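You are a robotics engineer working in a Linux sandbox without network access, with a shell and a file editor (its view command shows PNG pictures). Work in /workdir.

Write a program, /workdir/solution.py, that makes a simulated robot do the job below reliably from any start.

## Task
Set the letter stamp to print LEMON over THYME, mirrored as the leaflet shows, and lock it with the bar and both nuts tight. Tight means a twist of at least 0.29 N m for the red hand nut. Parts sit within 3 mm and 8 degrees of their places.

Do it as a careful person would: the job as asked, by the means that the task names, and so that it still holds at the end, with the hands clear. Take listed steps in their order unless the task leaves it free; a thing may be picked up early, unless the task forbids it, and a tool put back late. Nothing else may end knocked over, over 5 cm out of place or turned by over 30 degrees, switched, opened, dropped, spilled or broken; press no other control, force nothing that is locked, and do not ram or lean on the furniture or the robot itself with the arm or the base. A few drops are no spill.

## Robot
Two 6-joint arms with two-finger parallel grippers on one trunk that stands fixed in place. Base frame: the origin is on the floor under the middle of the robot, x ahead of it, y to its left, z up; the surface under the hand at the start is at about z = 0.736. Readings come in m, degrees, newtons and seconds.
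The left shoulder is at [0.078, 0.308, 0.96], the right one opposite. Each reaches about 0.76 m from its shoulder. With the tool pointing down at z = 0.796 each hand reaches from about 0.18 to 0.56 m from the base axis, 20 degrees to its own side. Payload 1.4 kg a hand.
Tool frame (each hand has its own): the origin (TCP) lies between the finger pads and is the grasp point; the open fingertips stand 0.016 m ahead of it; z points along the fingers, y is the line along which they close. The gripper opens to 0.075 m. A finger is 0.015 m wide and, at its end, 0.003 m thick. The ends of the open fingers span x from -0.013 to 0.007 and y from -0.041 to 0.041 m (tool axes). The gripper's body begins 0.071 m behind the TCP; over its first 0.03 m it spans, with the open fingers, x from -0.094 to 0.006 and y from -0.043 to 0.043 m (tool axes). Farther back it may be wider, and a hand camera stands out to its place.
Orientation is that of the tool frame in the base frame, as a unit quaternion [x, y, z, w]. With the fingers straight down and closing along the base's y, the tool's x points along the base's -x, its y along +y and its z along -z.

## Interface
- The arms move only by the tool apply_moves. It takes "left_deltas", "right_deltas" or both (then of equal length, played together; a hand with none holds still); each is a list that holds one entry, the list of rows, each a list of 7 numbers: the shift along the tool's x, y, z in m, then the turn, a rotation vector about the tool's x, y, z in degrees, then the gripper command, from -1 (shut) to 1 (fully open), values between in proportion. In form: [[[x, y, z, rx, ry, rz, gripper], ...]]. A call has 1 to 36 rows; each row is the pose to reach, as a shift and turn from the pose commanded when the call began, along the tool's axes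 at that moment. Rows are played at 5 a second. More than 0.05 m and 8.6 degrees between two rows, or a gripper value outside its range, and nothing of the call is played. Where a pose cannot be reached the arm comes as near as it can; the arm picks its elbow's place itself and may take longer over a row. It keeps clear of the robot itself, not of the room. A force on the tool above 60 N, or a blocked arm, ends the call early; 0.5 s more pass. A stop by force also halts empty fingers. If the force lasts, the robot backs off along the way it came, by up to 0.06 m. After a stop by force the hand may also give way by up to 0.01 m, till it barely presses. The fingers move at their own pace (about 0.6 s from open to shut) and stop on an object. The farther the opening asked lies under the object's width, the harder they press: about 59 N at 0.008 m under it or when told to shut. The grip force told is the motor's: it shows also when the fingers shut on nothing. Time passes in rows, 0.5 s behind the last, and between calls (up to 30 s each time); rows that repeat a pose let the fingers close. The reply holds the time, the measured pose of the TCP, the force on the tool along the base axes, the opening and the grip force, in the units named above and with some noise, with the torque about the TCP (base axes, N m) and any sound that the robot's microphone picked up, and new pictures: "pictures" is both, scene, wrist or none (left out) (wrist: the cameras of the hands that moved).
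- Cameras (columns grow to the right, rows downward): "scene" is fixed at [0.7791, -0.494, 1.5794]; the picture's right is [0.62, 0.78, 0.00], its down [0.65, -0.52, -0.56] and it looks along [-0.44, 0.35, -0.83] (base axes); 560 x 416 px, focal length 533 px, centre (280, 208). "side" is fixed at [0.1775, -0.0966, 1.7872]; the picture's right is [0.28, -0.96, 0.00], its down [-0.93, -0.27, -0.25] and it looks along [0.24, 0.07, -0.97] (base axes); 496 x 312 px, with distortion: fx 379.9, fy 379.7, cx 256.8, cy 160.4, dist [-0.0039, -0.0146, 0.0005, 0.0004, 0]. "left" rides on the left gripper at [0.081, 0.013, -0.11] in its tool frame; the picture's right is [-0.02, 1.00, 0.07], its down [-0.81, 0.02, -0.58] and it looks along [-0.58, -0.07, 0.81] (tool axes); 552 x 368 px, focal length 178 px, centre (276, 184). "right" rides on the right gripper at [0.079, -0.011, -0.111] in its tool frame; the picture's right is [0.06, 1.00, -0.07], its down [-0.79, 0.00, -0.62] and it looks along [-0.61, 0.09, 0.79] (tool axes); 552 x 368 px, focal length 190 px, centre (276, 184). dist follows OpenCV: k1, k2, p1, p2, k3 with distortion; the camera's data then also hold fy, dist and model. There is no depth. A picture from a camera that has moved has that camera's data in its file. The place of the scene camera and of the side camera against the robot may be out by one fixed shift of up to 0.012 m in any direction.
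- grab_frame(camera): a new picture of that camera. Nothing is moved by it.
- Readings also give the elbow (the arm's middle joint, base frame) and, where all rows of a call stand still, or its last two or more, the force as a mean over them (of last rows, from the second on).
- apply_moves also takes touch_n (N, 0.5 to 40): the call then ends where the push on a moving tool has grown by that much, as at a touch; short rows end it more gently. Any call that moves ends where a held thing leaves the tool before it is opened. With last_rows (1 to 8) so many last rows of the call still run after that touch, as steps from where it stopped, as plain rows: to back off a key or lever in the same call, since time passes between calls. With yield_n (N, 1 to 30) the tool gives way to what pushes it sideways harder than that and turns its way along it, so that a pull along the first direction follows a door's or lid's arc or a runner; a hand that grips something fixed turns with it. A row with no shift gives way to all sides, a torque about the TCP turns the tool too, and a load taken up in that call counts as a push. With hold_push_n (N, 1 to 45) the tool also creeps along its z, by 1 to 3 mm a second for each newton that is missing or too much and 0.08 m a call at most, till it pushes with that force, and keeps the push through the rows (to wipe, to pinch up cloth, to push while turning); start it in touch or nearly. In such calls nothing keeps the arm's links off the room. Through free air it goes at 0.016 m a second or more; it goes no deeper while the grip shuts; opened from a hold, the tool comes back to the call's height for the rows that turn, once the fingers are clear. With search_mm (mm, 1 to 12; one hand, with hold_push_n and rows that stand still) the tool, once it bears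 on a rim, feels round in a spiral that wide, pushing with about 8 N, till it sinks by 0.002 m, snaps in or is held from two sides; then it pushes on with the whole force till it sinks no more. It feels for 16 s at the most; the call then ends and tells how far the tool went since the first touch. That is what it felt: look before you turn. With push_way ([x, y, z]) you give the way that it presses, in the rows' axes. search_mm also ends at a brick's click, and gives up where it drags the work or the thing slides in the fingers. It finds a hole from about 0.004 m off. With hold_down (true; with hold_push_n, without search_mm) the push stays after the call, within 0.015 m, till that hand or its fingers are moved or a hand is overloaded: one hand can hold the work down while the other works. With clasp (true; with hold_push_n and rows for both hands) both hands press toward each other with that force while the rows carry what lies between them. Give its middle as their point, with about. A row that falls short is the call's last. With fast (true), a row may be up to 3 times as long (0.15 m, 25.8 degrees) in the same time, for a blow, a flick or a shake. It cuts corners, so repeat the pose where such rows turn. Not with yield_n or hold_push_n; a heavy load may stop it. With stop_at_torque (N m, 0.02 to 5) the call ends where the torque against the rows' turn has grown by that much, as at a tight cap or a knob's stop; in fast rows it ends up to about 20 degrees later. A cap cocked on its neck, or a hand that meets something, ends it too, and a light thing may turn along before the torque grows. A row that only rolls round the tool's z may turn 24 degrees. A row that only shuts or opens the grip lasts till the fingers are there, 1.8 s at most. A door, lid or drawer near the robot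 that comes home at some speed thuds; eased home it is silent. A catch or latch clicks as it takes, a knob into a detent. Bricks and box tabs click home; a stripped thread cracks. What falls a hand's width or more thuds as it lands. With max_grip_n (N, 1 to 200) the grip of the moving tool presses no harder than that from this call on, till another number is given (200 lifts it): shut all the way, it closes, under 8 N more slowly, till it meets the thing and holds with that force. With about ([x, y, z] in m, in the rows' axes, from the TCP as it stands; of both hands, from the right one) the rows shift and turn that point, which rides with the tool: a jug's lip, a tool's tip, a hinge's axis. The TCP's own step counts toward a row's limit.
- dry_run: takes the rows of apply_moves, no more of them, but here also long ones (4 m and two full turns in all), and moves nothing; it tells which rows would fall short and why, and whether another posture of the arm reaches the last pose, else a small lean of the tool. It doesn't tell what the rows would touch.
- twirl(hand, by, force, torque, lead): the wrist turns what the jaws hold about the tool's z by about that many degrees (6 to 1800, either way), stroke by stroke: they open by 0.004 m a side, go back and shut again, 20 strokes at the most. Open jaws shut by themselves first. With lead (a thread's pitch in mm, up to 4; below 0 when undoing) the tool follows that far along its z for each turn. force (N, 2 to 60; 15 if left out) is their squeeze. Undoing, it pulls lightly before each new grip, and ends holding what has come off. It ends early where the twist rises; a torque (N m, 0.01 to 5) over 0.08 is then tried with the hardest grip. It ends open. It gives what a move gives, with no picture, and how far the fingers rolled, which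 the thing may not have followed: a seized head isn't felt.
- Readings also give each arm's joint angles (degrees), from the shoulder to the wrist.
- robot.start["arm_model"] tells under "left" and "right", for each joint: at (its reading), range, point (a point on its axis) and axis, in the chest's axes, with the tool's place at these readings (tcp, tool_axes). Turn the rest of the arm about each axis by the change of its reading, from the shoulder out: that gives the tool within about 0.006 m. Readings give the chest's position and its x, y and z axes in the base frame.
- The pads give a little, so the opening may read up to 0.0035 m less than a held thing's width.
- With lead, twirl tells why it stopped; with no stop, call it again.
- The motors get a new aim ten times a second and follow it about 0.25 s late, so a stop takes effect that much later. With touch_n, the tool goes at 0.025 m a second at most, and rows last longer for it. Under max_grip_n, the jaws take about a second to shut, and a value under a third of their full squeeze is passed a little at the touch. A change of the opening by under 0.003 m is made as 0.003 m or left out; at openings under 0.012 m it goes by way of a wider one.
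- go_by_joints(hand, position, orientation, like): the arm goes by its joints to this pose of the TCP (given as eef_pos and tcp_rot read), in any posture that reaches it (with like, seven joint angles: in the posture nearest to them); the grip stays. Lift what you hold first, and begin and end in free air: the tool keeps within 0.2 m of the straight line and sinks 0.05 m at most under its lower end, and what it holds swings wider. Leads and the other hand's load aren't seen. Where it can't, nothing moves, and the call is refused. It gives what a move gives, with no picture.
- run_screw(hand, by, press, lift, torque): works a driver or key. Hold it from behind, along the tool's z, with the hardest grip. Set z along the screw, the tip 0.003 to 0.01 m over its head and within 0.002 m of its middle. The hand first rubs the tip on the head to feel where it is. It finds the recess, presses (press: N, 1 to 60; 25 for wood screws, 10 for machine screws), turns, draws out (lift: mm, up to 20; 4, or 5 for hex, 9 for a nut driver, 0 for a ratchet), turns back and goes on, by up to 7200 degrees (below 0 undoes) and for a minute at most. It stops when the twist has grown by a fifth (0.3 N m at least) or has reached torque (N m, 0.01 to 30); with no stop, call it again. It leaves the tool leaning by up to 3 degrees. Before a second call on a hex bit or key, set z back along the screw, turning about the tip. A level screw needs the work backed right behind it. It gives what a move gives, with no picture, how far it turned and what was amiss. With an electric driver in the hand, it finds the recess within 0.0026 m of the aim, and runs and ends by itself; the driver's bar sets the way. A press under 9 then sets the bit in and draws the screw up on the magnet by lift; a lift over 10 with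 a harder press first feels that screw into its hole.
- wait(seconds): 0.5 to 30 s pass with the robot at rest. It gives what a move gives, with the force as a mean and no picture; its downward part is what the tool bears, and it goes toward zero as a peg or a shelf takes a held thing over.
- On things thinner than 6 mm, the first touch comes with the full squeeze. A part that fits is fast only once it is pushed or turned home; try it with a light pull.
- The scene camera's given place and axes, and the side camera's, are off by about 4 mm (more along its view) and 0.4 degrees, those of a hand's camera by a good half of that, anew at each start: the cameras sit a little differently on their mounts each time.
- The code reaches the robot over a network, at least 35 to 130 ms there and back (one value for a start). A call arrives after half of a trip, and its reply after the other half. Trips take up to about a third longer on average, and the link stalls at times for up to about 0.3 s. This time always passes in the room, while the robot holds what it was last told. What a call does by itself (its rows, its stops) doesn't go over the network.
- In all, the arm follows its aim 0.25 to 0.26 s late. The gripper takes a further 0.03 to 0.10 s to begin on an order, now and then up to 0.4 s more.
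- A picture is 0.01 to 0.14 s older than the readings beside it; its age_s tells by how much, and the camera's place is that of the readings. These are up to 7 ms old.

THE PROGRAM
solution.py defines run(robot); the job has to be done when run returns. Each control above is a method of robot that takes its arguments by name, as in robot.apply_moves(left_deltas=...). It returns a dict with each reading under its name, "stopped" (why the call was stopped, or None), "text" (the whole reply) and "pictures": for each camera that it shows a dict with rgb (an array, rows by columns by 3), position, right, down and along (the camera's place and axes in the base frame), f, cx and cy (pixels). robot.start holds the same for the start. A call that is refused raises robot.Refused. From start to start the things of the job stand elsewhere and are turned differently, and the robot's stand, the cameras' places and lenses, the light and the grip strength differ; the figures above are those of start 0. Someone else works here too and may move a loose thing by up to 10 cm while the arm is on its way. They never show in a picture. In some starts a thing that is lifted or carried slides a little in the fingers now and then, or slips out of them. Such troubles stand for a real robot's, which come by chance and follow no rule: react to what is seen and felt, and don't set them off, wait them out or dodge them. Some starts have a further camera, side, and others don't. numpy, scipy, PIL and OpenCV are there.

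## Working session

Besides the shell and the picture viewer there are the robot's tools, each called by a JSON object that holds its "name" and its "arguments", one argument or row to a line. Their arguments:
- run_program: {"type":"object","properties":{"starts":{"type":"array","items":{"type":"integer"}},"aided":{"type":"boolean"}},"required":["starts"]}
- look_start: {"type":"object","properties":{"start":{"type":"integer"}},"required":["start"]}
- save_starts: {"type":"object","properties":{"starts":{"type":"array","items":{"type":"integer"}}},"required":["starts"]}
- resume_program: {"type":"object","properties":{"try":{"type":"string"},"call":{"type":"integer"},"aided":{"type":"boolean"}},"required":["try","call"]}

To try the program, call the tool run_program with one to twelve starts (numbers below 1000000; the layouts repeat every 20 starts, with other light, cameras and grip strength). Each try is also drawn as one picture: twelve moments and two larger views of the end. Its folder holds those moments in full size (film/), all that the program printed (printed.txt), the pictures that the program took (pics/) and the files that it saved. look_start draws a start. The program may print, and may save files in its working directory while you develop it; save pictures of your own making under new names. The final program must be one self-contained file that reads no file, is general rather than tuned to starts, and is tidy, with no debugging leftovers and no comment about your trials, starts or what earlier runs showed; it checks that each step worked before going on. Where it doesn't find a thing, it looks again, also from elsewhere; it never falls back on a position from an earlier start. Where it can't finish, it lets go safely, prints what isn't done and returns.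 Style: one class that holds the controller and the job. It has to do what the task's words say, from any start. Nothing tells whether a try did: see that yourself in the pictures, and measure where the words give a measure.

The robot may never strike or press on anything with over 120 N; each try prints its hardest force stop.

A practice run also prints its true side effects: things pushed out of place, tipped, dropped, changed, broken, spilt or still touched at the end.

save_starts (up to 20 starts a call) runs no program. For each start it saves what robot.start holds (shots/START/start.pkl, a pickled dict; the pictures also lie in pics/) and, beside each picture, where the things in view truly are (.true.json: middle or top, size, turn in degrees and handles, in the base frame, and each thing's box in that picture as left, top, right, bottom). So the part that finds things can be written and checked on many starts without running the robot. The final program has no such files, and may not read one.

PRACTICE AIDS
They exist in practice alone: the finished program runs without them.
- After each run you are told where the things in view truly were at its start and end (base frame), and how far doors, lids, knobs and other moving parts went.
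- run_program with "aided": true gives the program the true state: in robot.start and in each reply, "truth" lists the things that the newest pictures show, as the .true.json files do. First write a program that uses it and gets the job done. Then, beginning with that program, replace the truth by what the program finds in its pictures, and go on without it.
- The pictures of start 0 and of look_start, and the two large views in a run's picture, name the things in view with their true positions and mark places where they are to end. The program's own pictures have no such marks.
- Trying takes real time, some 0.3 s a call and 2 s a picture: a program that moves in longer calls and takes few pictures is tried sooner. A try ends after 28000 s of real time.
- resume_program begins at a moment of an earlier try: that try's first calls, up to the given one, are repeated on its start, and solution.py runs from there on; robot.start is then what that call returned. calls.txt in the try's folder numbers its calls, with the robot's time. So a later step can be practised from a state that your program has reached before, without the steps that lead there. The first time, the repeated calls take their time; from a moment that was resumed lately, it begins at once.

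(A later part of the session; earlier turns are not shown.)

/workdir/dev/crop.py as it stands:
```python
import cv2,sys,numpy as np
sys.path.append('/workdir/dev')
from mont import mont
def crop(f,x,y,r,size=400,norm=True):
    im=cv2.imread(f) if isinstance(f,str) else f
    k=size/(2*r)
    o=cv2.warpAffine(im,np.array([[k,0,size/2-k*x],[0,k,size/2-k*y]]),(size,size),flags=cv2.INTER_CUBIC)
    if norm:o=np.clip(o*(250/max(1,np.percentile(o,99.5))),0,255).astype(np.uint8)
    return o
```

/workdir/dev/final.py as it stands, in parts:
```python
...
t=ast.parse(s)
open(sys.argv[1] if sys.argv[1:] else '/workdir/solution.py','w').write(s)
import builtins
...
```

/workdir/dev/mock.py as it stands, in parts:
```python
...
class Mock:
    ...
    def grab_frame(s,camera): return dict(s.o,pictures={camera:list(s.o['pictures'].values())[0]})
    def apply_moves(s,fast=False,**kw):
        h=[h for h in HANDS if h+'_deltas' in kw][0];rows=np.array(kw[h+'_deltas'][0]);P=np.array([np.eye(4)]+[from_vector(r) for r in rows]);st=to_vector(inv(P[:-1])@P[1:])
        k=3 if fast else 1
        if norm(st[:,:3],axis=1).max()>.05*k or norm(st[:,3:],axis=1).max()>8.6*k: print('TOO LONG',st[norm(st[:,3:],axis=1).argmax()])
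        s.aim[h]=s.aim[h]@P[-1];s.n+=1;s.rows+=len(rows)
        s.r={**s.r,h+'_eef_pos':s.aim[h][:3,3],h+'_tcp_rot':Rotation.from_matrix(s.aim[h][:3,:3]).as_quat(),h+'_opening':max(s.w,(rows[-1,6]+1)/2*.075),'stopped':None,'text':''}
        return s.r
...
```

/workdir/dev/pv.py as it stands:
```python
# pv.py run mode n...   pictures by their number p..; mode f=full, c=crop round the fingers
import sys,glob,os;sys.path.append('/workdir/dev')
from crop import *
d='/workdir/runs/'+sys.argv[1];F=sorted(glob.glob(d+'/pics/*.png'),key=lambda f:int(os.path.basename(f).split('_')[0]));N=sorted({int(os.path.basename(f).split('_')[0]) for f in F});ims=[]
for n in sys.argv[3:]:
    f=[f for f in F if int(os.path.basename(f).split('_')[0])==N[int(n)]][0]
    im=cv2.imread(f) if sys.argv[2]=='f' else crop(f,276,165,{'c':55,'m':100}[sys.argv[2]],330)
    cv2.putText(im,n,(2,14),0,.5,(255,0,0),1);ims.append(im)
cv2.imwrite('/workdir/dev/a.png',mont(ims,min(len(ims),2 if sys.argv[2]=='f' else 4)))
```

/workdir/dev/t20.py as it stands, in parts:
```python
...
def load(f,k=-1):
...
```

View /workdir/dev/a.png

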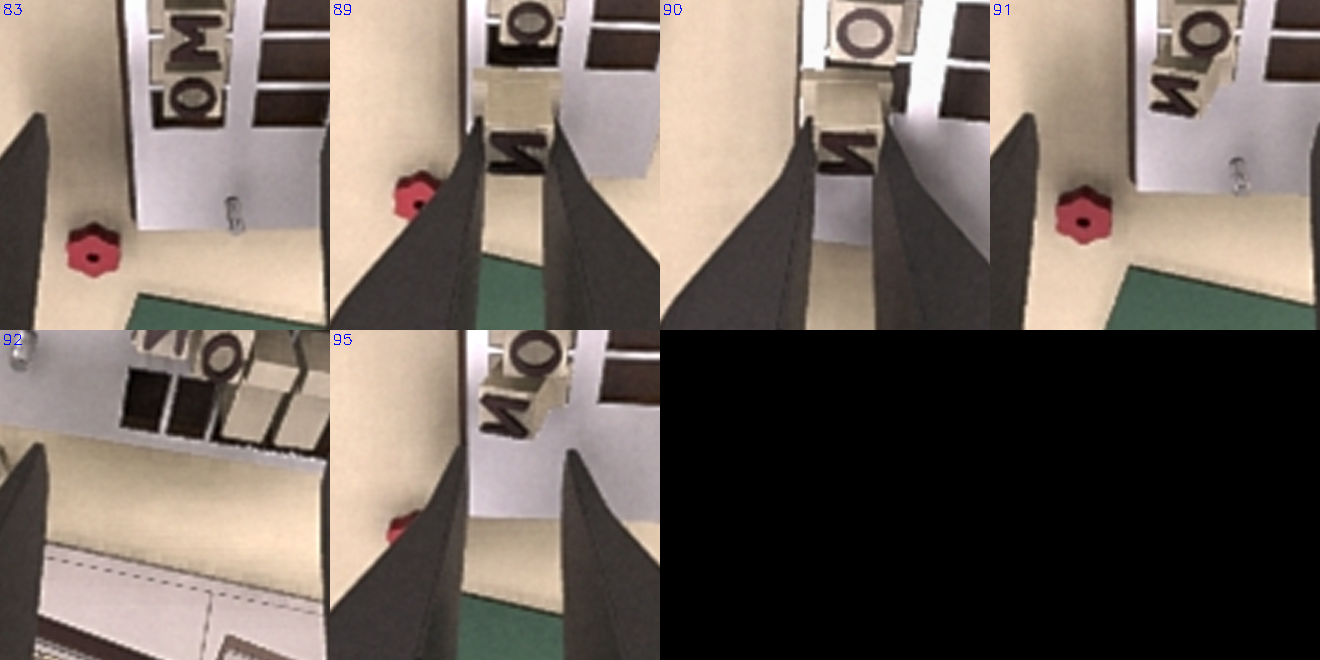

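```bash
cd /workdir && python dev/pv.py 049_start368 m 91 92 93 94 95 96 97 117; cat src/p5_job.py
```

```text
# ---------------------------------------------------------------- the controller and the job

OPEN, SHUT = 0.075, 0.0
FINGER_ROOM = 0.016
ROUGH_TABLE_HEIGHT = 0.736
TRAVEL_HEIGHT = 0.072
GROUND_CELL = 0.004
RELAY_COST = 4.0
TIGHT = 0.42
NUT_ROLLS = (-90, 0, 90)
PATIENCE = 6000
PARK = {hand: shift(0.28, 1.15 * ARM_BASE[hand][1], 0.95) @ DOWN for hand in HANDS}


class StampSetter:
    """A step that meets a setback raises InterruptedError and is begun again; RuntimeError gives the job up."""

    def __init__(self, robot):
        self.robot, self.reply = robot, robot.start
        self.table, self.scale = ROUGH_TABLE_HEIGHT, 1.0
        self.things, self.fitted, self.tight, self.arms = [], (), (), {}
        self.stamp = self.berth = self.ground = self.middle = None
        self.limits, self.relays, self.burdens = (0.5, -0.4, 0.4), 0, {}
        for hand in HANDS:
            mount = inv(self.read_pose(hand)) @ camera_pose(robot.grab_frame(camera=hand)["pictures"][hand])
            self.arms[hand] = SimpleNamespace(aim=self.read_pose(hand), opening=OPEN, given_mount=mount, parked=False,
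                                              errors=USUAL_ERRORS, trim=np.zeros(6), adrift=False,
                                              load=None, failures=[])

    # ------------------------------------------------------------ readings

    def read_pose(self, hand):
        pose = shift(*self.reply[hand + "_eef_pos"])
        pose[:3, :3] = Rotation.from_quat(self.reply[hand + "_tcp_rot"]).as_matrix()
        return pose

    def true_pose(self, hand, joints):
        return forward(hand, joints + joint_error(self.arms[hand].errors, joints))

    def tool(self, hand):
        return self.true_pose(hand, inverse(hand, self.read_pose(hand)))

    def joints_for(self, hand, poses):
        joints, errors = inverse(hand, poses), self.arms[hand].errors
        return joints - joint_error(errors, joints - joint_error(errors, joints))

    def mount(self, hand):
        arm = self.arms[hand]
        return arm.given_mount @ from_vector(arm.errors[10:] * VECTOR_UNIT)

    def size_of(self, name):
        return np.multiply(SIZE[kind_of(name)], self.scale * MM)

    def corners_of(self, name, margin=0.0):
        length, width, height = self.size_of(name)
        outline = rectangle(length + 2 * margin, width + 2 * margin)
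        return np.array([(x, y, z) for x, y in outline for z in (-margin, height + margin)])

    def on_stamp(self, place, stamps=None):
        """Pose of a place on the stamp, as it stands or in each of the given poses."""
        return (self.stamp.pose if stamps is None else stamps) @ shift(*np.multiply(place, self.scale * MM))

    def seat_pose(self, seat, stamps=None):
        return self.on_stamp((seat.x, seat.y, seat.z), stamps)

    def pending(self):
        """The seats that are not done with, in their order."""
        return [seat for seat in SEATS if seat not in (self.tight if seat.name == "nut" else self.fitted)]

    def look(self, hand):
        """A picture from a hand's camera, without the fingers and the gripper's body."""
        tool, opening = self.tool(hand), self.reply[hand + "_opening"]
        view = make_view(self.robot.grab_frame(camera=hand)["pictures"][hand], tool @ self.mount(hand))
        body = list(product((-0.09, 0.014), (-0.048, 0.048), (-0.066, -0.16)))
        for corners in (finger_corners(-1, opening), finger_corners(1, opening), body):
            hide(view, apply(tool, corners))
        view.hand, view.joints = hand, inverse(hand, self.read_pose(hand))
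        return view

    # ------------------------------------------------------------ moving

    def play(self, hand, joints, **options):
        """Runs through rows of joint angles; False if one of the stops in `options` ended them early."""
        arm = self.arms[hand]
        poses = forward(hand, np.clip(joints + arm.trim, JOINT_LOW - 4, JOINT_HIGH + 4))
        for first in range(0, len(poses), 36):
            part = poses[first:first + 36]
            rows = [[*row, 2 * arm.opening / OPEN - 1] for row in to_vector(inv(arm.aim) @ part).tolist()]
            self.reply = self.robot.apply_moves(**{hand + "_deltas": [rows]}, fast=not options, **options)
            ended = self.reply["stopped"] or "out of reach" in self.reply["text"]
            arm.aim, arm.parked = part[-1], False
            for halted in HANDS if ended else ():
                self.arms[halted].aim, self.arms[halted].adrift = self.read_pose(halted), True
            if arm.load and self.reply[hand + "_opening"] < 0.4 * arm.load.width:
                raise InterruptedError("the load slipped out")
            if ended and not options:
                raise InterruptedError(self.reply["stopped"] or "out of reach")
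            if ended:
                return False
        return True

    def restate_aim(self, hand):
        """After a stop it is only roughly known where the arms aim; this makes it exact again."""
        arm = self.arms[hand]
        with suppress(self.robot.Refused):
            self.reply = self.robot.go_by_joints(
                hand=hand, position=arm.aim[:3, 3].tolist(), like=list(self.reply[hand + "_joint angles"]),
                orientation=Rotation.from_matrix(arm.aim[:3, :3]).as_quat().tolist())
            arm.adrift = self.reply["stopped"]
        note("  restated", arm.adrift, to_vector(inv(arm.aim) @ self.read_pose(hand)) / VECTOR_UNIT)

    def set_fingers(self, hand, opening):
        """Opens or shuts the fingers, with the arm's aim eased to where the arm is."""
        arm, joints = self.arms[hand], inverse(hand, self.read_pose(hand))
        if norm((arm.aim - self.read_pose(hand))[:3, 3]) > 0.002 and opening > arm.opening:
            self.play(hand, [joints])
        arm.opening = opening
        self.play(hand, [joints, joints])

    def follow(self, hand, poses, **options):
        """Moves the tool through poses; each joint's aim leads by what its friction and delay hold it back."""
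        joints = self.joints_for(hand, np.concatenate([[self.tool(hand)], poses, poses[-1:]]))
        steps = np.diff(joints, axis=0)
        lead = JOINT_FRICTION * np.clip(steps[:-1] / 0.002, -1, 1) + JOINT_DELAY * steps[1:]
        return self.play(hand, joints[1:-1] + lead, **options)

    def glide(self, hand, *goals, speed=0.06):
        """Moves the tool along straight lines; a long way down goes slowly and ends where the tool meets something."""
        guard = {"touch_n": 30} if (self.tool(hand) - goals[-1])[2, 3] > 0.028 else {}
        lines = []
        for begin, end in zip((self.tool(hand), *goals), goals):
            way = norm(to_vector(inv(begin) @ end) * [1, 1, 1, MM, MM, MM])
            lines.append(between(begin, end, ease(round(2.5 + 5 * way / (0.024 if guard else speed)))[1:]))
        if not self.follow(hand, np.concatenate(lines), **guard):
            raise InterruptedError("the hand met something")

    def settle(self, hand, goal, tolerance=0.001):
        """Brings the tool to a pose in free air, learning how far its joints rest off their aims; gives the miss."""
        arm = self.arms[hand]
        for _ in range(3):
            q0 = inverse(hand, self.read_pose(hand))  #dev
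            self.glide(hand, goal)
            short = self.joints_for(hand, goal) - inverse(hand, self.read_pose(hand))
            note("  settle", (goal - self.tool(hand))[:3, 3] * 1000, "dq", self.joints_for(hand, goal) - q0, "res", short, "trim", arm.trim)
            miss = norm((goal - self.tool(hand))[:3, 3])
            if miss < 0.007:
                arm.trim = np.clip(arm.trim + TRIM_GAIN * short.clip(-0.7, 0.7), -3 * TRIM_GAIN, 3 * TRIM_GAIN)
            if miss < tolerance:
                break
        return miss

    def riding_points(self, hand):
        """Outermost points of a hand and of its load, in the tool's frame."""
        arm = self.arms[hand]
        parts = [HAND_OUTLINE, finger_corners(-1, arm.opening), finger_corners(1, arm.opening)]
        if arm.load:
            parts.append(apply(arm.load.held, self.corners_of(arm.load.name)))
        return np.concatenate(parts)

    def raised(self, hand, pose):
        """The pose above this one from which a hand may travel; where room is short there, it lies a little aside."""
        rise = max(0.0, self.table + TRAVEL_HEIGHT - lowest(pose, self.riding_points(hand)))
        offsets = spiral(0.003, 1000)
        poses = shift(*offsets.T, rise) @ pose
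        return poses[(strain(hand, self.joints_for(hand, poses)) + norm(offsets, axis=1) / 0.035).argmin()]

    def rise(self, hand):
        tool = self.tool(hand)
        above = self.raised(hand, tool)
        way = (above - tool)[:3, 3]
        if way[2] > 0.005:
            clear = [shift(z=min(way[2], 0.03)) @ tool] if norm(way[:2]) > 0.004 else []
            self.glide(hand, *clear, above, speed=0.1)

    def travel(self, hand, goal):
        """Goes by the joints to a pose in free air, clear of the trunk and no lower than the straight line."""
        if goal is not PARK[hand]:
            self.park(other_than(hand))
        self.rise(hand)
        if self.arms[hand].adrift:
            self.restate_aim(hand)
        begin, end = inverse(hand, self.arms[hand].aim), self.joints_for(hand, goal)
        for count in range(2, 80):
            share = ease(count)
            poses = self.true_pose(hand, begin + share[:, None] * (end - begin))
            low = lowest(poses, self.riding_points(hand))
            poses[:, 2, 3] += np.maximum(low[0] + share * (low[-1] - low[0]) - low, 0)
            poses[:, 0, 3] += np.maximum(0.015 - trunk_room(hand, self.joints_for(hand, poses)), 0)
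            steps = to_vector(inv(poses[:-1]) @ poses[1:])
            pace = max(norm(steps[:, :3], axis=1).max() / 0.05, norm(steps[:, 3:], axis=1).max() / 21)
            if pace < min(count / 7, 1)**2:
                break
        self.play(hand, self.joints_for(hand, np.concatenate([poses[1:], poses[-1:]])))

    def move_over(self, hand, pose):
        self.travel(hand, self.raised(hand, pose))

    def park(self, hand):
        if not self.arms[hand].parked:
            self.travel(hand, PARK[hand])
            self.arms[hand].parked = True

    def in_bounds(self, hand, poses):
        """Whether the hand keeps off the other hand, the table and whatever stands round the things."""
        x, y, z = np.moveaxis(carry_points(poses, HAND_OUTLINE), -1, 0)
        far, right, left = self.limits
        return ((x < far + 0.3 * (z - self.table)) & (y > right) & (y < left)
                & (y * np.sign(ARM_BASE[hand][1]) > -0.22) & (z > self.table)).all(-1)

    def widen_limits(self, *places):
        for x, y, _ in places:
            far, right, left = self.limits
            self.limits = max(far, x + 0.025), min(right, y - 0.08), max(left, y + 0.08)

    def view_from_above(self, hands, spot, distance, floor, roll=None):
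        """A picture of a spot by the best placed hand, with no part of it under `floor`; None if out of reach."""
        tilts, rolls, ahead, aside = grid(range(-20, 61, 10), range(-100, 101, 20), (5, 15, 25), range(-45, 46, 15))
        choices = []
        for hand in hands:
            poses = turn(2, heading(spot - ARM_BASE[hand])) @ turn(1, -tilts) @ turn(2, rolls) @ DOWN
            rays = (poses @ turn(1, -ahead) @ turn(0, aside))[:, :3, 2]
            poses[:, :3, 3] = spot - poses[:, :3, :3] @ self.mount(hand)[:3, 3]
            away = (self.table + floor - lowest(poses, self.riding_points(hand))) / np.maximum(-rays[:, 2], 1e-3)
            away = np.maximum(away, distance)
            poses[:, :3, 3] -= rays * away[:, None]
            change = rolls - (-inverse(hand, self.arms[hand].aim)[5] if roll is None else roll)
            cost = (5 * away + 5 * (1 + rays[:, 2]) + abs(change) / 120 + (aside / 60)**2 + ((ahead - 15) / 25)**2
                    + 0.2 * strain(hand, self.joints_for(hand, poses)))
            cost[~self.in_bounds(hand, poses)] = np.inf
            choices.append((cost.min(), hand, poses[cost.argmin()]))
        cost, hand, pose = min(choices)
        if np.isinf(cost):
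            return None
        self.rise(hand)
        self.arms[hand].opening = SHUT if self.arms[hand].load else OPEN
        self.travel(hand, pose)
        return self.look(hand)
```

View /workdir/dev/a.png

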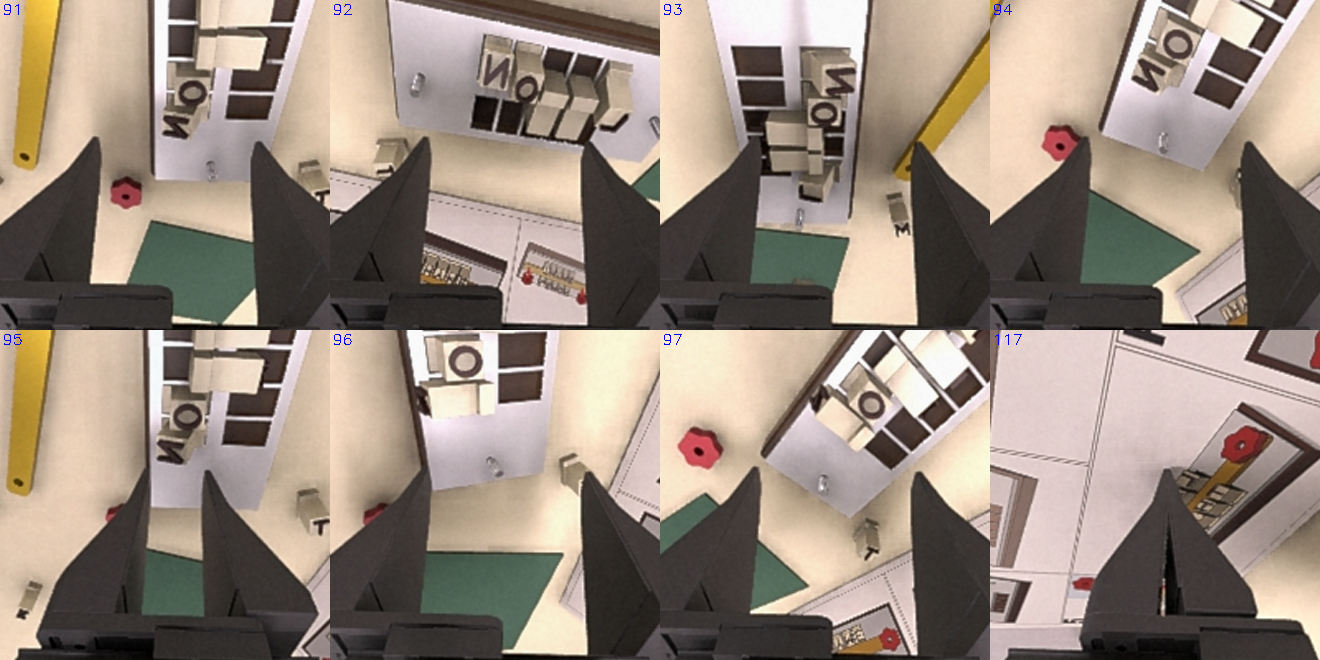

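```bash
cd /workdir && python dev/pv.py 049_start368 f 83 89 90 91; cat dev/lg.py; python - <<'E'
import pickle
L=pickle.load(open('runs/049_start368/log.pkl','rb'))
for i in range(296,315):
    e=L[i]
    print(i+1, str(e)[:0], [ (k, v) for k,v in (e[2] if isinstance(e,(list,tuple)) else e).items() if k in('text','stopped')][:2])
E
```

```text
# lg.py RUN call [call...] : prints the text of these replies (short)
import sys,pickle,re,numpy as np
L=pickle.load(open(f'/workdir/runs/{sys.argv[1]}/log.pkl','rb'))
for c in sys.argv[2:]:
    n,kw,o=L[int(c)];t=o.get('text','')
    keep=[l for l in t.split('\n') if not re.match(r'(left|right|chest|t:)',l)]
    hs=[h for h in('left','right') if h+'_deltas' in kw]
    print(c,n,{k:(len(v[0]) if 'deltas' in k else v) for k,v in kw.items()},'|',' '.join(keep)[:420],[(o[h+'_eef_pos'],o[h+'_joint angles'],o[h+'_opening'],o[h+'_ft_force']) for h in hs])
297  [('stopped', None), ('text', "t: 470.7\nleft_eef_pos: [0.2803, 0.3411, 0.9519]\nleft_tcp_rot: [-0.005, 1.0, -0.024, -0.016]\nleft_ft_force: [2.2, 0.4, -1.5]\nleft_torque: [-0.09, -0.06, -0.04]\nleft_opening: 0.0745\nleft_grasp_force: 0.1\nleft_joint angles: [-10.4, 1.5, 0.0, 109.8, 70.9, 87.6, -9.9]\nleft_elbow: [0.0871, 0.305, 1.2241]\nright_eef_pos: [0.4924, -0.1348, 0.8421]\nright_tcp_rot: [0.634, 0.773, -0.008, 0.004]\nright_ft_force: [-2.5, -0.4, -1.5]\nright_torque: [0.03, -0.03, 0.07]\nright_opening: 0.0156\nright_grasp_force: 51.9\nright_joint angles: [15.8, 47.1, 0.0, 69.5, 63.7, 90.9, 94.5]\nright_elbow: [0.265, -0.2419, 1.1402]\nright joints allow a turn about the tool's z of: [20.0, -220.0]\nchest position: [-0.0001, -0.0, 0.96]\nchest axes: [[1.0, 0.0, 0.0], [0.0, 1.0, 0.0], [0.0, 0.0, 1.0]]")]
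298  [('stopped', None), ('text', 'taken')]
299  [('stopped', None), ('text', "t: 472.8\nleft_eef_pos: [0.2803, 0.3411, 0.9519]\nleft_tcp_rot: [-0.005, 1.0, -0.024, -0.016]\nleft_ft_force: [2.5, 0.5, -1.3]\nleft_torque: [-0.1, -0.09, -0.06]\nleft_opening: 0.0745\nleft_grasp_force: 0.1\nleft_joint angles: [-10.4, 1.5, 0.0, 109.8, 70.9, 87.6, -9.9]\nleft_elbow: [0.0871, 0.305, 1.2241]\nright_eef_pos: [0.492, -0.1447, 0.8387]\nright_tcp_rot: [0.639, 0.769, -0.007, 0.007]\nright_ft_force: [9.7, 2.8, -0.8]\nright_torque: [0.0, 0.07, -0.08]\nright_opening: 0.0156\nright_grasp_force: 51.6\nright_joint angles: [14.7, 46.2, 0.0, 71.9, 62.0, 91.1, 94.1]\nright_elbow: [0.2639, -0.2472, 1.1429]\nright joints allow a turn about the tool's z of: [20.0, -220.0]\nchest position: [-0.0001, -0.0, 0.96]\nchest axes: [[1.0, 0.0, 0.0], [0.0, 1.0, 0.0], [0.0, 0.0, 1.0]]")]
300  [('stopped', None), ('text', "t: 474.4\nleft_eef_pos: [0.2803, 0.3411, 0.9519]\nleft_tcp_rot: [-0.005, 1.0, -0.024, -0.016]\nleft_ft_force: [2.0, 1.1, -1.1]\nleft_torque: [-0.09, -0.06, -0.07]\nleft_opening: 0.0745\nleft_grasp_force: 0.0\nleft_joint angles: [-10.4, 1.5, 0.0, 109.8, 70.9, 87.6, -9.9]\nleft_elbow: [0.0871, 0.305, 1.2241]\nright_eef_pos: [0.4917, -0.1448, 0.8115]\nright_tcp_rot: [0.639, 0.769, -0.006, 0.011]\nright_ft_force: [-0.5, 0.0, 2.7]\nright_torque: [0.02, 0.09, 0.08]\nright_opening: 0.0156\nright_grasp_force: 52.0\nright_joint angles: [14.8, 47.8, 0.0, 75.6, 56.5, 91.5, 94.2]\nright_elbow: [0.268, -0.2451, 1.137]\nright joints allow a turn about the tool's z of: [20.0, -220.0]\nchest position: [-0.0001, -0.0, 0.96]\nchest axes: [[1.0, 0.0, 0.0], [0.0, 1.0, 0.0], [0.0, 0.0, 1.0]]")]
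301  [('stopped', None), ('text', "t: 475.7\nleft_eef_pos: [0.2803, 0.3411, 0.9519]\nleft_tcp_rot: [-0.005, 1.0, -0.024, -0.016]\nleft_ft_force: [2.4, 0.6, -0.6]\nleft_torque: [-0.05, -0.06, -0.06]\nleft_opening: 0.0745\nleft_grasp_force: 0.0\nleft_joint angles: [-10.4, 1.5, 0.0, 109.8, 70.9, 87.6, -9.9]\nleft_elbow: [0.0871, 0.305, 1.2241]\nright_eef_pos: [0.4915, -0.1438, 0.8024]\nright_tcp_rot: [0.638, 0.77, -0.005, 0.006]\nright_ft_force: [-0.4, 0.4, 7.1]\nright_torque: [-0.05, 0.09, -0.04]\nright_opening: 0.0154\nright_grasp_force: 51.8\nright_joint angles: [14.8, 48.9, 0.0, 75.8, 55.4, 90.9, 94.1]\nright_elbow: [0.2719, -0.2441, 1.1341]\nright joints allow a turn about the tool's z of: [20.0, -220.0]\nchest position: [-0.0002, -0.0, 0.96]\nchest axes: [[1.0, 0.0, 0.0001], [0.0, 1.0, 0.0], [-0.0001, 0.0, 1.0]]")]
302  [('stopped', None), ('text', "t: 476.9\nleft_eef_pos: [0.2803, 0.3411, 0.9519]\nleft_tcp_rot: [-0.005, 1.0, -0.024, -0.016]\nleft_ft_force: [3.3, 1.0, -0.3]\nleft_torque: [-0.08, -0.09, -0.07]\nleft_opening: 0.0745\nleft_grasp_force: 0.1\nleft_joint angles: [-10.4, 1.5, 0.0, 109.8, 70.9, 87.6, -9.9]\nleft_elbow: [0.0871, 0.305, 1.2241]\nright_eef_pos: [0.4916, -0.1442, 0.8012]\nright_tcp_rot: [0.64, 0.768, -0.003, 0.004]\nright_ft_force: [4.7, -0.1, 12.3]\nright_torque: [-0.16, 0.14, 0.03]\nright_opening: 0.0154\nright_grasp_force: 52.0\nright_joint angles: [14.6, 48.9, 0.0, 76.1, 55.1, 90.6, 94.1]\nright_elbow: [0.272, -0.2449, 1.134]\nright joints allow a turn about the tool's z of: [20.0, -220.0]\nchest position: [-0.0003, -0.0, 0.96]\nchest axes: [[1.0, 0.0, 0.0002], [0.0, 1.0, 0.0], [-0.0002, 0.0, 1.0]]")]
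303  [('stopped', None), ('text', "t: 479.2\nleft_eef_pos: [0.2803, 0.3411, 0.9519]\nleft_tcp_rot: [-0.005, 1.0, -0.024, -0.016]\nleft_ft_force: [2.3, 0.3, -1.0]\nleft_torque: [-0.08, -0.1, -0.04]\nleft_opening: 0.0745\nleft_grasp_force: 0.1\nleft_joint angles: [-10.4, 1.5, 0.0, 109.8, 70.9, 87.6, -9.9]\nleft_elbow: [0.0871, 0.305, 1.2241]\nright_eef_pos: [0.4955, -0.1455, 0.8066]\nright_tcp_rot: [0.625, 0.767, 0.009, -0.144]\nright_ft_force: [-11.4, -2.1, 0.0]\nright_torque: [-0.11, -0.03, -0.04]\nright_opening: 0.0154\nright_grasp_force: 52.7\nright_joint angles: [9.5, 61.6, 0.0, 55.1, 73.6, 76.9, 86.7]\nright_elbow: [0.309, -0.2583, 1.0851]\nright joints allow a turn about the tool's z of: [30.0, -50.0]\nchest position: [-0.0001, -0.0, 0.96]\nchest axes: [[1.0, 0.0, 0.0], [0.0, 1.0, 0.0], [0.0, 0.0, 1.0]]")]
304  [('stopped', None), ('text', 'taken')]
305  [('stopped', None), ('text', "t: 481.5\nleft_eef_pos: [0.2803, 0.3411, 0.9519]\nleft_tcp_rot: [-0.005, 1.0, -0.024, -0.016]\nleft_ft_force: [2.8, 1.5, -0.4]\nleft_torque: [-0.04, -0.05, -0.03]\nleft_opening: 0.0745\nleft_grasp_force: 0.1\nleft_joint angles: [-10.4, 1.5, 0.0, 109.8, 70.9, 87.6, -9.9]\nleft_elbow: [0.0871, 0.305, 1.2241]\nright_eef_pos: [0.4948, -0.1414, 0.8044]\nright_tcp_rot: [0.624, 0.768, 0.011, -0.147]\nright_ft_force: [-11.0, -1.8, 0.7]\nright_torque: [-0.08, -0.02, 0.08]\nright_opening: 0.0154\nright_grasp_force: 51.8\nright_joint angles: [9.9, 62.1, 0.0, 55.0, 73.3, 76.5, 86.8]\nright_elbow: [0.3091, -0.257, 1.0838]\nright joints allow a turn about the tool's z of: [30.0, -50.0]\nchest position: [-0.0001, -0.0, 0.96]\nchest axes: [[1.0, 0.0, 0.0], [0.0, 1.0, 0.0], [0.0, 0.0, 1.0]]")]
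306  [('stopped', None), ('text', "t: 482.7\nleft_eef_pos: [0.2803, 0.3411, 0.9519]\nleft_tcp_rot: [-0.005, 1.0, -0.024, -0.016]\nleft_ft_force: [2.6, 0.6, -0.2]\nleft_torque: [-0.08, -0.06, -0.05]\nleft_opening: 0.0745\nleft_grasp_force: 0.0\nleft_joint angles: [-10.4, 1.5, 0.0, 109.8, 70.9, 87.6, -9.9]\nleft_elbow: [0.0871, 0.305, 1.2241]\nright_eef_pos: [0.4951, -0.1417, 0.8047]\nright_tcp_rot: [0.623, 0.768, 0.01, -0.15]\nright_ft_force: [2.5, 0.0, 1.8]\nright_torque: [-0.09, -0.03, -0.05]\nright_opening: 0.0154\nright_grasp_force: 51.9\nright_joint angles: [9.8, 62.5, 0.0, 54.1, 74.1, 76.4, 86.6]\nright_elbow: [0.31, -0.2572, 1.0821]\nright joints allow a turn about the tool's z of: [30.0, -40.0]\nchest position: [-0.0001, -0.0, 0.96]\nchest axes: [[1.0, 0.0, 0.0], [0.0, 1.0, 0.0], [0.0, 0.0, 1.0]]")]
307  [('stopped', None), ('text', "t: 483.9\nleft_eef_pos: [0.2803, 0.3411, 0.9519]\nleft_tcp_rot: [-0.005, 1.0, -0.024, -0.016]\nleft_ft_force: [3.1, 0.5, -0.6]\nleft_torque: [-0.04, -0.03, -0.07]\nleft_opening: 0.0745\nleft_grasp_force: 0.0\nleft_joint angles: [-10.4, 1.5, 0.0, 109.8, 70.9, 87.6, -9.9]\nleft_elbow: [0.0871, 0.305, 1.2241]\nright_eef_pos: [0.4962, -0.1401, 0.8058]\nright_tcp_rot: [0.624, 0.768, 0.01, -0.147]\nright_ft_force: [8.3, 0.0, -2.6]\nright_torque: [0.06, 0.02, 0.04]\nright_opening: 0.0154\nright_grasp_force: 51.7\nright_joint angles: [10.0, 62.4, 0.0, 54.0, 74.0, 76.5, 87.0]\nright_elbow: [0.31, -0.256, 1.082]\nright joints allow a turn about the tool's z of: [30.0, -50.0]\nchest position: [-0.0001, -0.0, 0.96]\nchest axes: [[1.0, 0.0, 0.0], [0.0, 1.0, 0.0], [0.0, 0.0, 1.0]]")]
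308  [('stopped', None), ('text', "t: 491.6\nleft_eef_pos: [0.2802, 0.3411, 0.9519]\nleft_tcp_rot: [-0.005, 1.0, -0.024, -0.016]\nleft_ft_force: [2.8, 1.2, -0.6]\nleft_torque: [-0.06, -0.07, -0.05]\nleft_opening: 0.0745\nleft_grasp_force: 0.0\nleft_joint angles: [-10.4, 1.5, 0.0, 109.8, 70.9, 87.6, -9.9]\nleft_elbow: [0.0871, 0.305, 1.2241]\nright_eef_pos: [0.4991, -0.1384, 0.7947]\nright_tcp_rot: [0.637, 0.771, -0.003, -0.001]\nright_ft_force: [8.3, 2.9, 1.6]\nright_torque: [0.06, 0.1, 0.08]\nright_opening: 0.0156\nright_grasp_force: 52.3\nright_joint angles: [14.8, 51.9, 0.0, 72.2, 56.2, 90.0, 93.9]\nright_elbow: [0.2799, -0.2419, 1.123]\nright joints allow a turn about the tool's z of: [20.0, -220.0]\nchest position: [-0.0002, -0.0, 0.96]\nchest axes: [[1.0, 0.0, 0.0001], [0.0, 1.0, 0.0], [-0.0001, 0.0, 1.0]]")]
309  [('stopped', None), ('text', "t: 494.6\nleft_eef_pos: [0.2802, 0.3411, 0.9519]\nleft_tcp_rot: [-0.005, 1.0, -0.024, -0.016]\nleft_ft_force: [2.6, 1.1, -0.3]\nleft_torque: [-0.07, -0.09, -0.09]\nleft_opening: 0.0745\nleft_grasp_force: 0.0\nleft_joint angles: [-10.4, 1.5, 0.0, 109.8, 70.9, 87.6, -9.9]\nleft_elbow: [0.0871, 0.305, 1.2241]\nright_eef_pos: [0.4962, -0.1365, 0.7935]\nright_tcp_rot: [0.641, 0.768, 0.0, 0.006]\nright_ft_force: [-5.7, -2.6, 7.7]\nright_torque: [-0.1, 0.02, -0.07]\nright_opening: 0.0156\nright_grasp_force: 51.9\nright_joint angles: [15.3, 50.6, 0.0, 75.0, 54.0, 90.6, 95.0]\nright_elbow: [0.276, -0.241, 1.1279]\nright joints allow a turn about the tool's z of: [20.0, -220.0]\nchest position: [-0.0002, -0.0, 0.96]\nchest axes: [[1.0, 0.0, 0.0001], [0.0, 1.0, 0.0], [-0.0001, 0.0, 1.0]]")]
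310  [('stopped', None), ('text', "t: 495.3\nleft_eef_pos: [0.2802, 0.3411, 0.9519]\nleft_tcp_rot: [-0.005, 1.0, -0.024, -0.016]\nleft_ft_force: [2.4, 0.5, 0.2]\nleft_torque: [-0.08, -0.04, -0.03]\nleft_opening: 0.0745\nleft_grasp_force: 0.0\nleft_joint angles: [-10.4, 1.5, 0.0, 109.8, 70.9, 87.6, -9.9]\nleft_elbow: [0.0871, 0.305, 1.2241]\nright_eef_pos: [0.4971, -0.1367, 0.7948]\nright_tcp_rot: [0.641, 0.768, 0.001, 0.007]\nright_ft_force: [3.5, 0.9, 1.0]\nright_torque: [-0.13, 0.0, 0.02]\nright_opening: 0.0156\nright_grasp_force: 52.0\nright_joint angles: [15.3, 50.5, 0.0, 74.8, 54.1, 90.5, 95.0]\nright_elbow: [0.276, -0.241, 1.1279]\nright joints allow a turn about the tool's z of: [20.0, -220.0]\nchest position: [-0.0001, -0.0, 0.96]\nchest axes: [[1.0, 0.0, 0.0001], [0.0, 1.0, 0.0], [-0.0001, 0.0, 1.0]]")]
311  [('stopped', None), ('text', "t: 496.3\nleft_eef_pos: [0.2802, 0.3411, 0.9519]\nleft_tcp_rot: [-0.005, 1.0, -0.024, -0.016]\nleft_ft_force: [2.9, 0.7, -0.1]\nleft_mean force: [2.35, 0.62, -0.81]\nleft_torque: [-0.05, -0.04, -0.08]\nleft_opening: 0.0745\nleft_grasp_force: 0.0\nleft_joint angles: [-10.4, 1.5, 0.0, 109.8, 70.9, 87.6, -9.9]\nleft_elbow: [0.0871, 0.305, 1.2241]\nright_eef_pos: [0.4944, -0.1376, 0.7928]\nright_tcp_rot: [0.641, 0.768, -0.001, 0.005]\nright_ft_force: [7.9, 1.5, -2.2]\nright_mean force: [5.46, 1.51, -0.16]\nright_torque: [-0.04, 0.0, 0.0]\nright_opening: 0.0237\nright_grasp_force: 0.1\nright_joint angles: [15.3, 50.4, 0.0, 75.4, 54.0, 90.5, 95.0]\nright_elbow: [0.276, -0.241, 1.1279]\nright joints allow a turn about the tool's z of: [20.0, -220.0]\nchest position: [-0.0001, -0.0, 0.96]\nchest axes: [[1.0, 0.0, 0.0], [0.0, 1.0, 0.0], [0.0, 0.0, 1.0]]")]
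312  [('stopped', None), ('text', "t: 497.7\nleft_eef_pos: [0.2802, 0.3411, 0.9519]\nleft_tcp_rot: [-0.005, 1.0, -0.024, -0.016]\nleft_ft_force: [1.5, -0.2, -1.0]\nleft_torque: [-0.07, -0.09, -0.05]\nleft_opening: 0.0745\nleft_grasp_force: 0.1\nleft_joint angles: [-10.4, 1.5, 0.0, 109.8, 70.9, 87.6, -9.9]\nleft_elbow: [0.0871, 0.305, 1.2241]\nright_eef_pos: [0.492, -0.138, 0.8266]\nright_tcp_rot: [0.641, 0.768, -0.005, 0.003]\nright_ft_force: [3.5, 0.7, -3.7]\nright_torque: [0.01, -0.01, 0.0]\nright_opening: 0.0237\nright_grasp_force: 0.1\nright_joint angles: [15.3, 47.6, 0.0, 72.5, 60.3, 90.5, 95.0]\nright_elbow: [0.2671, -0.2432, 1.1381]\nright joints allow a turn about the tool's z of: [20.0, -220.0]\nchest position: [-0.0001, -0.0, 0.96]\nchest axes: [[1.0, 0.0, 0.0], [0.0, 1.0, 0.0], [0.0, 0.0, 1.0]]")]
313  [('stopped', None), ('text', "t: 498.4\nleft_eef_pos: [0.2802, 0.3411, 0.9519]\nleft_tcp_rot: [-0.005, 1.0, -0.024, -0.016]\nleft_ft_force: [2.9, 0.7, -0.1]\nleft_torque: [-0.05, -0.04, -0.04]\nleft_opening: 0.0745\nleft_grasp_force: 0.1\nleft_joint angles: [-10.4, 1.5, 0.0, 109.8, 70.9, 87.6, -9.9]\nleft_elbow: [0.0871, 0.305, 1.2241]\nright_eef_pos: [0.4907, -0.1381, 0.826]\nright_tcp_rot: [0.64, 0.768, -0.007, 0.001]\nright_ft_force: [5.5, 1.3, -0.8]\nright_torque: [0.01, 0.01, 0.04]\nright_opening: 0.0237\nright_grasp_force: 0.1\nright_joint angles: [15.3, 47.5, 0.0, 72.7, 60.3, 90.5, 95.0]\nright_elbow: [0.2671, -0.2432, 1.1381]\nright joints allow a turn about the tool's z of: [20.0, -220.0]\nchest position: [-0.0001, -0.0, 0.96]\nchest axes: [[1.0, 0.0, 0.0], [0.0, 1.0, 0.0], [0.0, 0.0, 1.0]]")]
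314  [('stopped', None), ('text', "t: 500.2\nleft_eef_pos: [0.2802, 0.3411, 0.9519]\nleft_tcp_rot: [-0.005, 1.0, -0.024, -0.016]\nleft_ft_force: [2.4, 0.7, -0.2]\nleft_mean force: [2.73, 0.5, -0.55]\nleft_torque: [-0.04, -0.03, -0.05]\nleft_opening: 0.0745\nleft_grasp_force: 0.1\nleft_joint angles: [-10.4, 1.5, 0.0, 109.8, 70.9, 87.6, -9.9]\nleft_elbow: [0.0871, 0.305, 1.2241]\nright_eef_pos: [0.4909, -0.1383, 0.8258]\nright_tcp_rot: [0.641, 0.768, -0.007, 0.001]\nright_ft_force: [5.9, 1.2, 0.0]\nright_mean force: [3.04, 0.9, 0.2]\nright_torque: [-0.01, -0.03, 0.0]\nright_opening: 0.0747\nright_grasp_force: 0.1\nright_joint angles: [15.3, 47.6, 0.0, 72.7, 60.3, 90.5, 95.0]\nright_elbow: [0.2671, -0.2432, 1.1381]\nright joints allow a turn about the tool's z of: [20.0, -220.0]\nchest position: [-0.0001, -0.0, 0.96]\nchest axes: [[1.0, 0.0, 0.0], [0.0, 1.0, 0.0], [0.0, 0.0, 1.0]]")]
315  [('stopped', None), ('text', 'taken')]
```

View /workdir/dev/a.png

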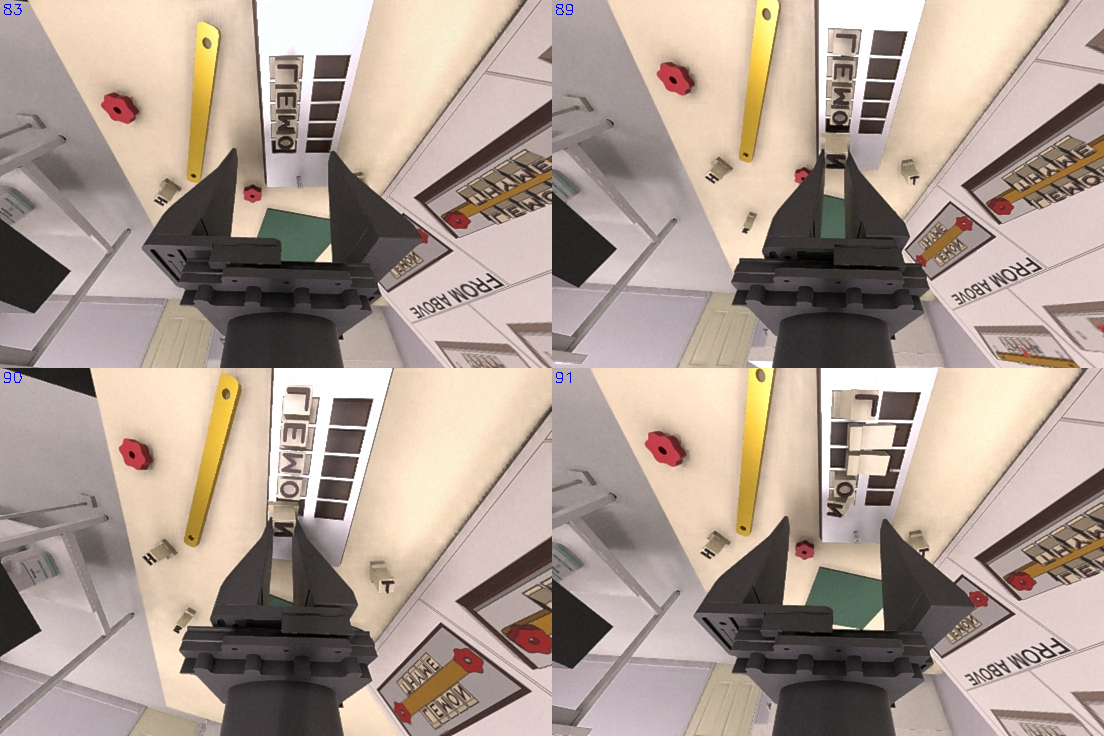

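```bash
cd /workdir && sed -n 304,312p runs/049_start368/calls.txt | cut -c1-120; python - <<'E'
import pickle
L=pickle.load(open('runs/049_start368/log.pkl','rb'))
calls=[L[i][1] for i in range(307,314)]
src='CALLS = '+repr(calls)+'''
def show(tag, robot):
    r = robot.grab_frame(camera="right")
    print(tag)
    for t in r["truth"] if isinstance(r["truth"], list) else [r["truth"]]:
        s = str(t)
        if any(k in s for k in ("stamp", "block", "type", "letter")):
            print("   ", {k: v for k, v in t.items() if k not in ("box", "size", "handles", "boxes")} if isinstance(t, dict) else s)
def run(robot):
    print(robot.start.get("right_eef_pos"))
    show("before", robot)
    for i, kw in enumerate(CALLS[:5]):
        r = robot.apply_moves(**kw)
        print(307 + i, r["right_eef_pos"], r["right_ft_force"])
        show(307 + i, robot)
'''
open('solution.py','w').write(src)
E
```

```text
304 481.5 s apply_moves
305 482.7 s apply_moves
306 483.9 s apply_moves
307 491.6 s apply_moves
308 494.6 s apply_moves
309 495.3 s apply_moves
310 496.3 s apply_moves
311 497.7 s apply_moves
312 498.4 s apply_moves
```

{"name": "resume_program", "arguments": {
  "try": "049_start368",
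  "call": 306,
  "aided": true
}}

```text
start 368: the program crashed; ended at 484 s after 0 calls; force stops 0; side effects: ls type4 is still touched; picture: runs/050_start368/film.png
truly, at the start (base frame, m): letter stamp block middle [0.498, -0.089, 0.764], turned -81.0 degrees; letter l block middle [0.58, -0.216, 0.755], turned 131.0 degrees; letter e block middle [0.383, -0.356, 0.755], turned 160.0 degrees; letter m block middle [0.41, -0.019, 0.755], turned -153.0 degrees; letter o block middle [0.637, 0.232, 0.755], turned 2.0 degrees; letter n block middle [0.334, 0.033, 0.755], turned -86.0 degrees; letter t block middle [0.612, -0.182, 0.755], turned 26.0 degrees; letter h block middle [0.35, -0.24, 0.755], turned 47.0 degrees; letter y block middle [0.431, 0.246, 0.759], turned 107.0 degrees; letter m block middle [0.6, -0.073, 0.755], turned -138.0 degrees; letter e block middle [0.54, -0.424, 0.759], turned 54.0 degrees; brass lock bar middle [0.402, -0.136, 0.742], turned -101.0 degrees; red hand nut middle [0.326, -0.132, 0.745], turned -38.0 degrees; red hand nut middle [0.469, -0.229, 0.745], turned 126.0 degrees; letter a block middle [0.474, 0.122, 0.759], turned -92.0 degrees; short type mat middle [0.562, -0.355, 0.74], turned -95.0 degrees
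truly, at the end (base frame, m): letter stamp block middle [0.506, -0.096, 0.764], turned -79.0 degrees; letter l block middle [0.482, -0.065, 0.78], turned 100.0 degrees; letter e block middle [0.383, -0.356, 0.755], turned 160.0 degrees; letter m block middle [0.41, -0.019, 0.755], turned -153.0 degrees; letter o block middle [0.492, -0.115, 0.78], turned 100.0 degrees; letter n block middle [0.494, -0.135, 0.792], turned 101.0 degrees; letter t block middle [0.612, -0.182, 0.755], turned 26.0 degrees; letter h block middle [0.35, -0.24, 0.755], turned 47.0 degrees; letter y block middle [0.431, 0.246, 0.759], turned 107.0 degrees; letter m block middle [0.489, -0.099, 0.78], turned 100.0 degrees; letter e block middle [0.485, -0.082, 0.78], turned 100.0 degrees; brass lock bar middle [0.402, -0.136, 0.742], turned -101.0 degrees; red hand nut middle [0.326, -0.132, 0.745], turned -38.0 degrees; red hand nut middle [0.469, -0.229, 0.745], turned 126.0 degrees; short type mat middle [0.562, -0.355, 0.74], turned -95.0 degrees; letter stamp leaflet middle [0.759, -0.14, 0.875], turned -88.0 degrees
                                                                                                                                                                                                                                                                                                                                                                                                                                                                                                                                                                                                                                                                                                                                                                                                                                                                                                                                                                                                                                                                                                                                                                                                                                                                                                                                  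                                                                                                                                                                                                                                                                                                                                                                                                                                                                                                                                                                                                                                                                                                                                                                                                                                                                                                                                                                                                                                                                                                                                                                                                                           ^^
NameError: name 'np' is not defined
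```

```bash
cd /workdir && sed -i '1i import numpy as np' solution.py && python -c "import solution"
```

```text
(no output)
```

{"name": "resume_program", "arguments": {
  "try": "049_start368",
  "call": 306,
  "aided": true
}}

```text
start 368: the program ran to its end; ended at 498 s after 11 calls; force stops 0; side effects: the hand isn't clear of ls type4; picture: runs/051_start368/film.png
truly, at the start (base frame, m): letter stamp block middle [0.498, -0.089, 0.764], turned -81.0 degrees; letter l block middle [0.58, -0.216, 0.755], turned 131.0 degrees; letter e block middle [0.383, -0.356, 0.755], turned 160.0 degrees; letter m block middle [0.41, -0.019, 0.755], turned -153.0 degrees; letter o block middle [0.637, 0.232, 0.755], turned 2.0 degrees; letter n block middle [0.334, 0.033, 0.755], turned -86.0 degrees; letter t block middle [0.612, -0.182, 0.755], turned 26.0 degrees; letter h block middle [0.35, -0.24, 0.755], turned 47.0 degrees; letter y block middle [0.431, 0.246, 0.759], turned 107.0 degrees; letter m block middle [0.6, -0.073, 0.755], turned -138.0 degrees; letter e block middle [0.54, -0.424, 0.759], turned 54.0 degrees; brass lock bar middle [0.402, -0.136, 0.742], turned -101.0 degrees; red hand nut middle [0.326, -0.132, 0.745], turned -38.0 degrees; red hand nut middle [0.469, -0.229, 0.745], turned 126.0 degrees; letter a block middle [0.474, 0.122, 0.759], turned -92.0 degrees; short type mat middle [0.562, -0.355, 0.74], turned -95.0 degrees
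truly, at the end (base frame, m): letter stamp block middle [0.508, -0.097, 0.764], turned -79.0 degrees; letter l block middle [0.484, -0.067, 0.78], turned 100.0 degrees; letter e block middle [0.383, -0.356, 0.755], turned 160.0 degrees; letter m block middle [0.41, -0.019, 0.755], turned -153.0 degrees; letter o block middle [0.494, -0.117, 0.78], turned 100.0 degrees; letter n block middle [0.494, -0.135, 0.783], turned 101.0 degrees; letter t block middle [0.612, -0.182, 0.755], turned 26.0 degrees; letter h block middle [0.35, -0.24, 0.755], turned 47.0 degrees; letter y block middle [0.431, 0.246, 0.759], turned 107.0 degrees; letter m block middle [0.491, -0.1, 0.78], turned 100.0 degrees; letter e block middle [0.487, -0.084, 0.78], turned 101.0 degrees; brass lock bar middle [0.402, -0.136, 0.742], turned -101.0 degrees; red hand nut middle [0.326, -0.132, 0.745], turned -38.0 degrees; red hand nut middle [0.469, -0.229, 0.745], turned 126.0 degrees; short type mat middle [0.562, -0.355, 0.74], turned -95.0 degrees; letter stamp leaflet middle [0.759, -0.14, 0.875], turned -88.0 degrees
'yaw': 100.0, 'tilt': 0, 'foot_top_z': [0.763, 0.797]}
    {'name': 'letter t block', 'centre': [0.612, -0.182, 0.755], 'yaw': 26.0, 'tilt': 0, 'foot_top_z': [0.738, 0.772]}
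    {'name': 'letter h block', 'centre': [0.35, -0.24, 0.755], 'yaw': 47.0, 'tilt': 0, 'foot_top_z': [0.738, 0.772]}
    {'name': 'letter y block', 'centre': [0.431, 0.246, 0.759], 'yaw': 107.0, 'tilt': 0, 'foot_top_z': [0.742, 0.776]}
    {'name': 'letter m block', 'centre': [0.491, -0.1, 0.78], 'yaw': 100.0, 'tilt': 0, 'foot_top_z': [0.763, 0.797]}
    {'name': 'letter e block', 'centre': [0.487, -0.084, 0.78], 'yaw': 101.0, 'tilt': 0, 'foot_top_z': [0.763, 0.797]}
    {'name': 'short type mat', 'centre': [0.562, -0.355, 0.74], 'yaw': -95.0, 'tilt': 0, 'foot_top_z': [0.738, 0.742]}
    {'name': 'letter stamp leaflet', 'centre': [0.759, -0.14, 0.875], 'yaw': -88.0, 'tilt': 0, 'foot_top_z': [0.738, 1.012]}
311 [0.4917, -0.1386, 0.8266] [2.4, -0.4, -2.8]
311
    {'name': 'letter stamp block', 'centre': [0.508, -0.097, 0.764], 'yaw': -79.0, 'tilt': 0, 'foot_top_z': [0.738, 0.789]}
    {'name': 'letter l block', 'centre': [0.484, -0.067, 0.78], 'yaw': 100.0, 'tilt': 0, 'foot_top_z': [0.763, 0.797]}
    {'name': 'letter e block', 'centre': [0.383, -0.356, 0.755], 'yaw': 160.0, 'tilt': 0, 'foot_top_z': [0.738, 0.772]}
    {'name': 'letter m block', 'centre': [0.41, -0.019, 0.755], 'yaw': -153.0, 'tilt': 0, 'foot_top_z': [0.738, 0.772]}
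    {'name': 'letter o block', 'centre': [0.494, -0.117, 0.78], 'yaw': 100.0, 'tilt': 0, 'foot_top_z': [0.763, 0.797]}
    {'name': 'letter n block', 'centre': [0.494, -0.135, 0.783], 'yaw': 101.0, 'tilt': 17, 'foot_top_z': [0.763, 0.803]}
    {'name': 'letter t block', 'centre': [0.612, -0.182, 0.755], 'yaw': 26.0, 'tilt': 0, 'foot_top_z': [0.738, 0.772]}
    {'name': 'letter h block', 'centre': [0.35, -0.24, 0.755], 'yaw': 47.0, 'tilt': 0, 'foot_top_z': [0.738, 0.772]}
    {'name': 'letter y block', 'centre': [0.431, 0.246, 0.759], 'yaw': 107.0, 'tilt': 0, 'foot_top_z': [0.742, 0.776]}
    {'name': 'letter m block', 'centre': [0.491, -0.1, 0.78], 'yaw': 100.0, 'tilt': 0, 'foot_top_z': [0.763, 0.797]}
    {'name': 'letter e block', 'centre': [0.487, -0.084, 0.78], 'yaw': 101.0, 'tilt': 0, 'foot_top_z': [0.763, 0.797]}
    {'name': 'short type mat', 'centre': [0.562, -0.355, 0.74], 'yaw': -95.0, 'tilt': 0, 'foot_top_z': [0.738, 0.742]}
    {'name': 'letter stamp leaflet', 'centre': [0.759, -0.14, 0.875], 'yaw': -88.0, 'tilt': 0, 'foot_top_z': [0.738, 1.012]}
```

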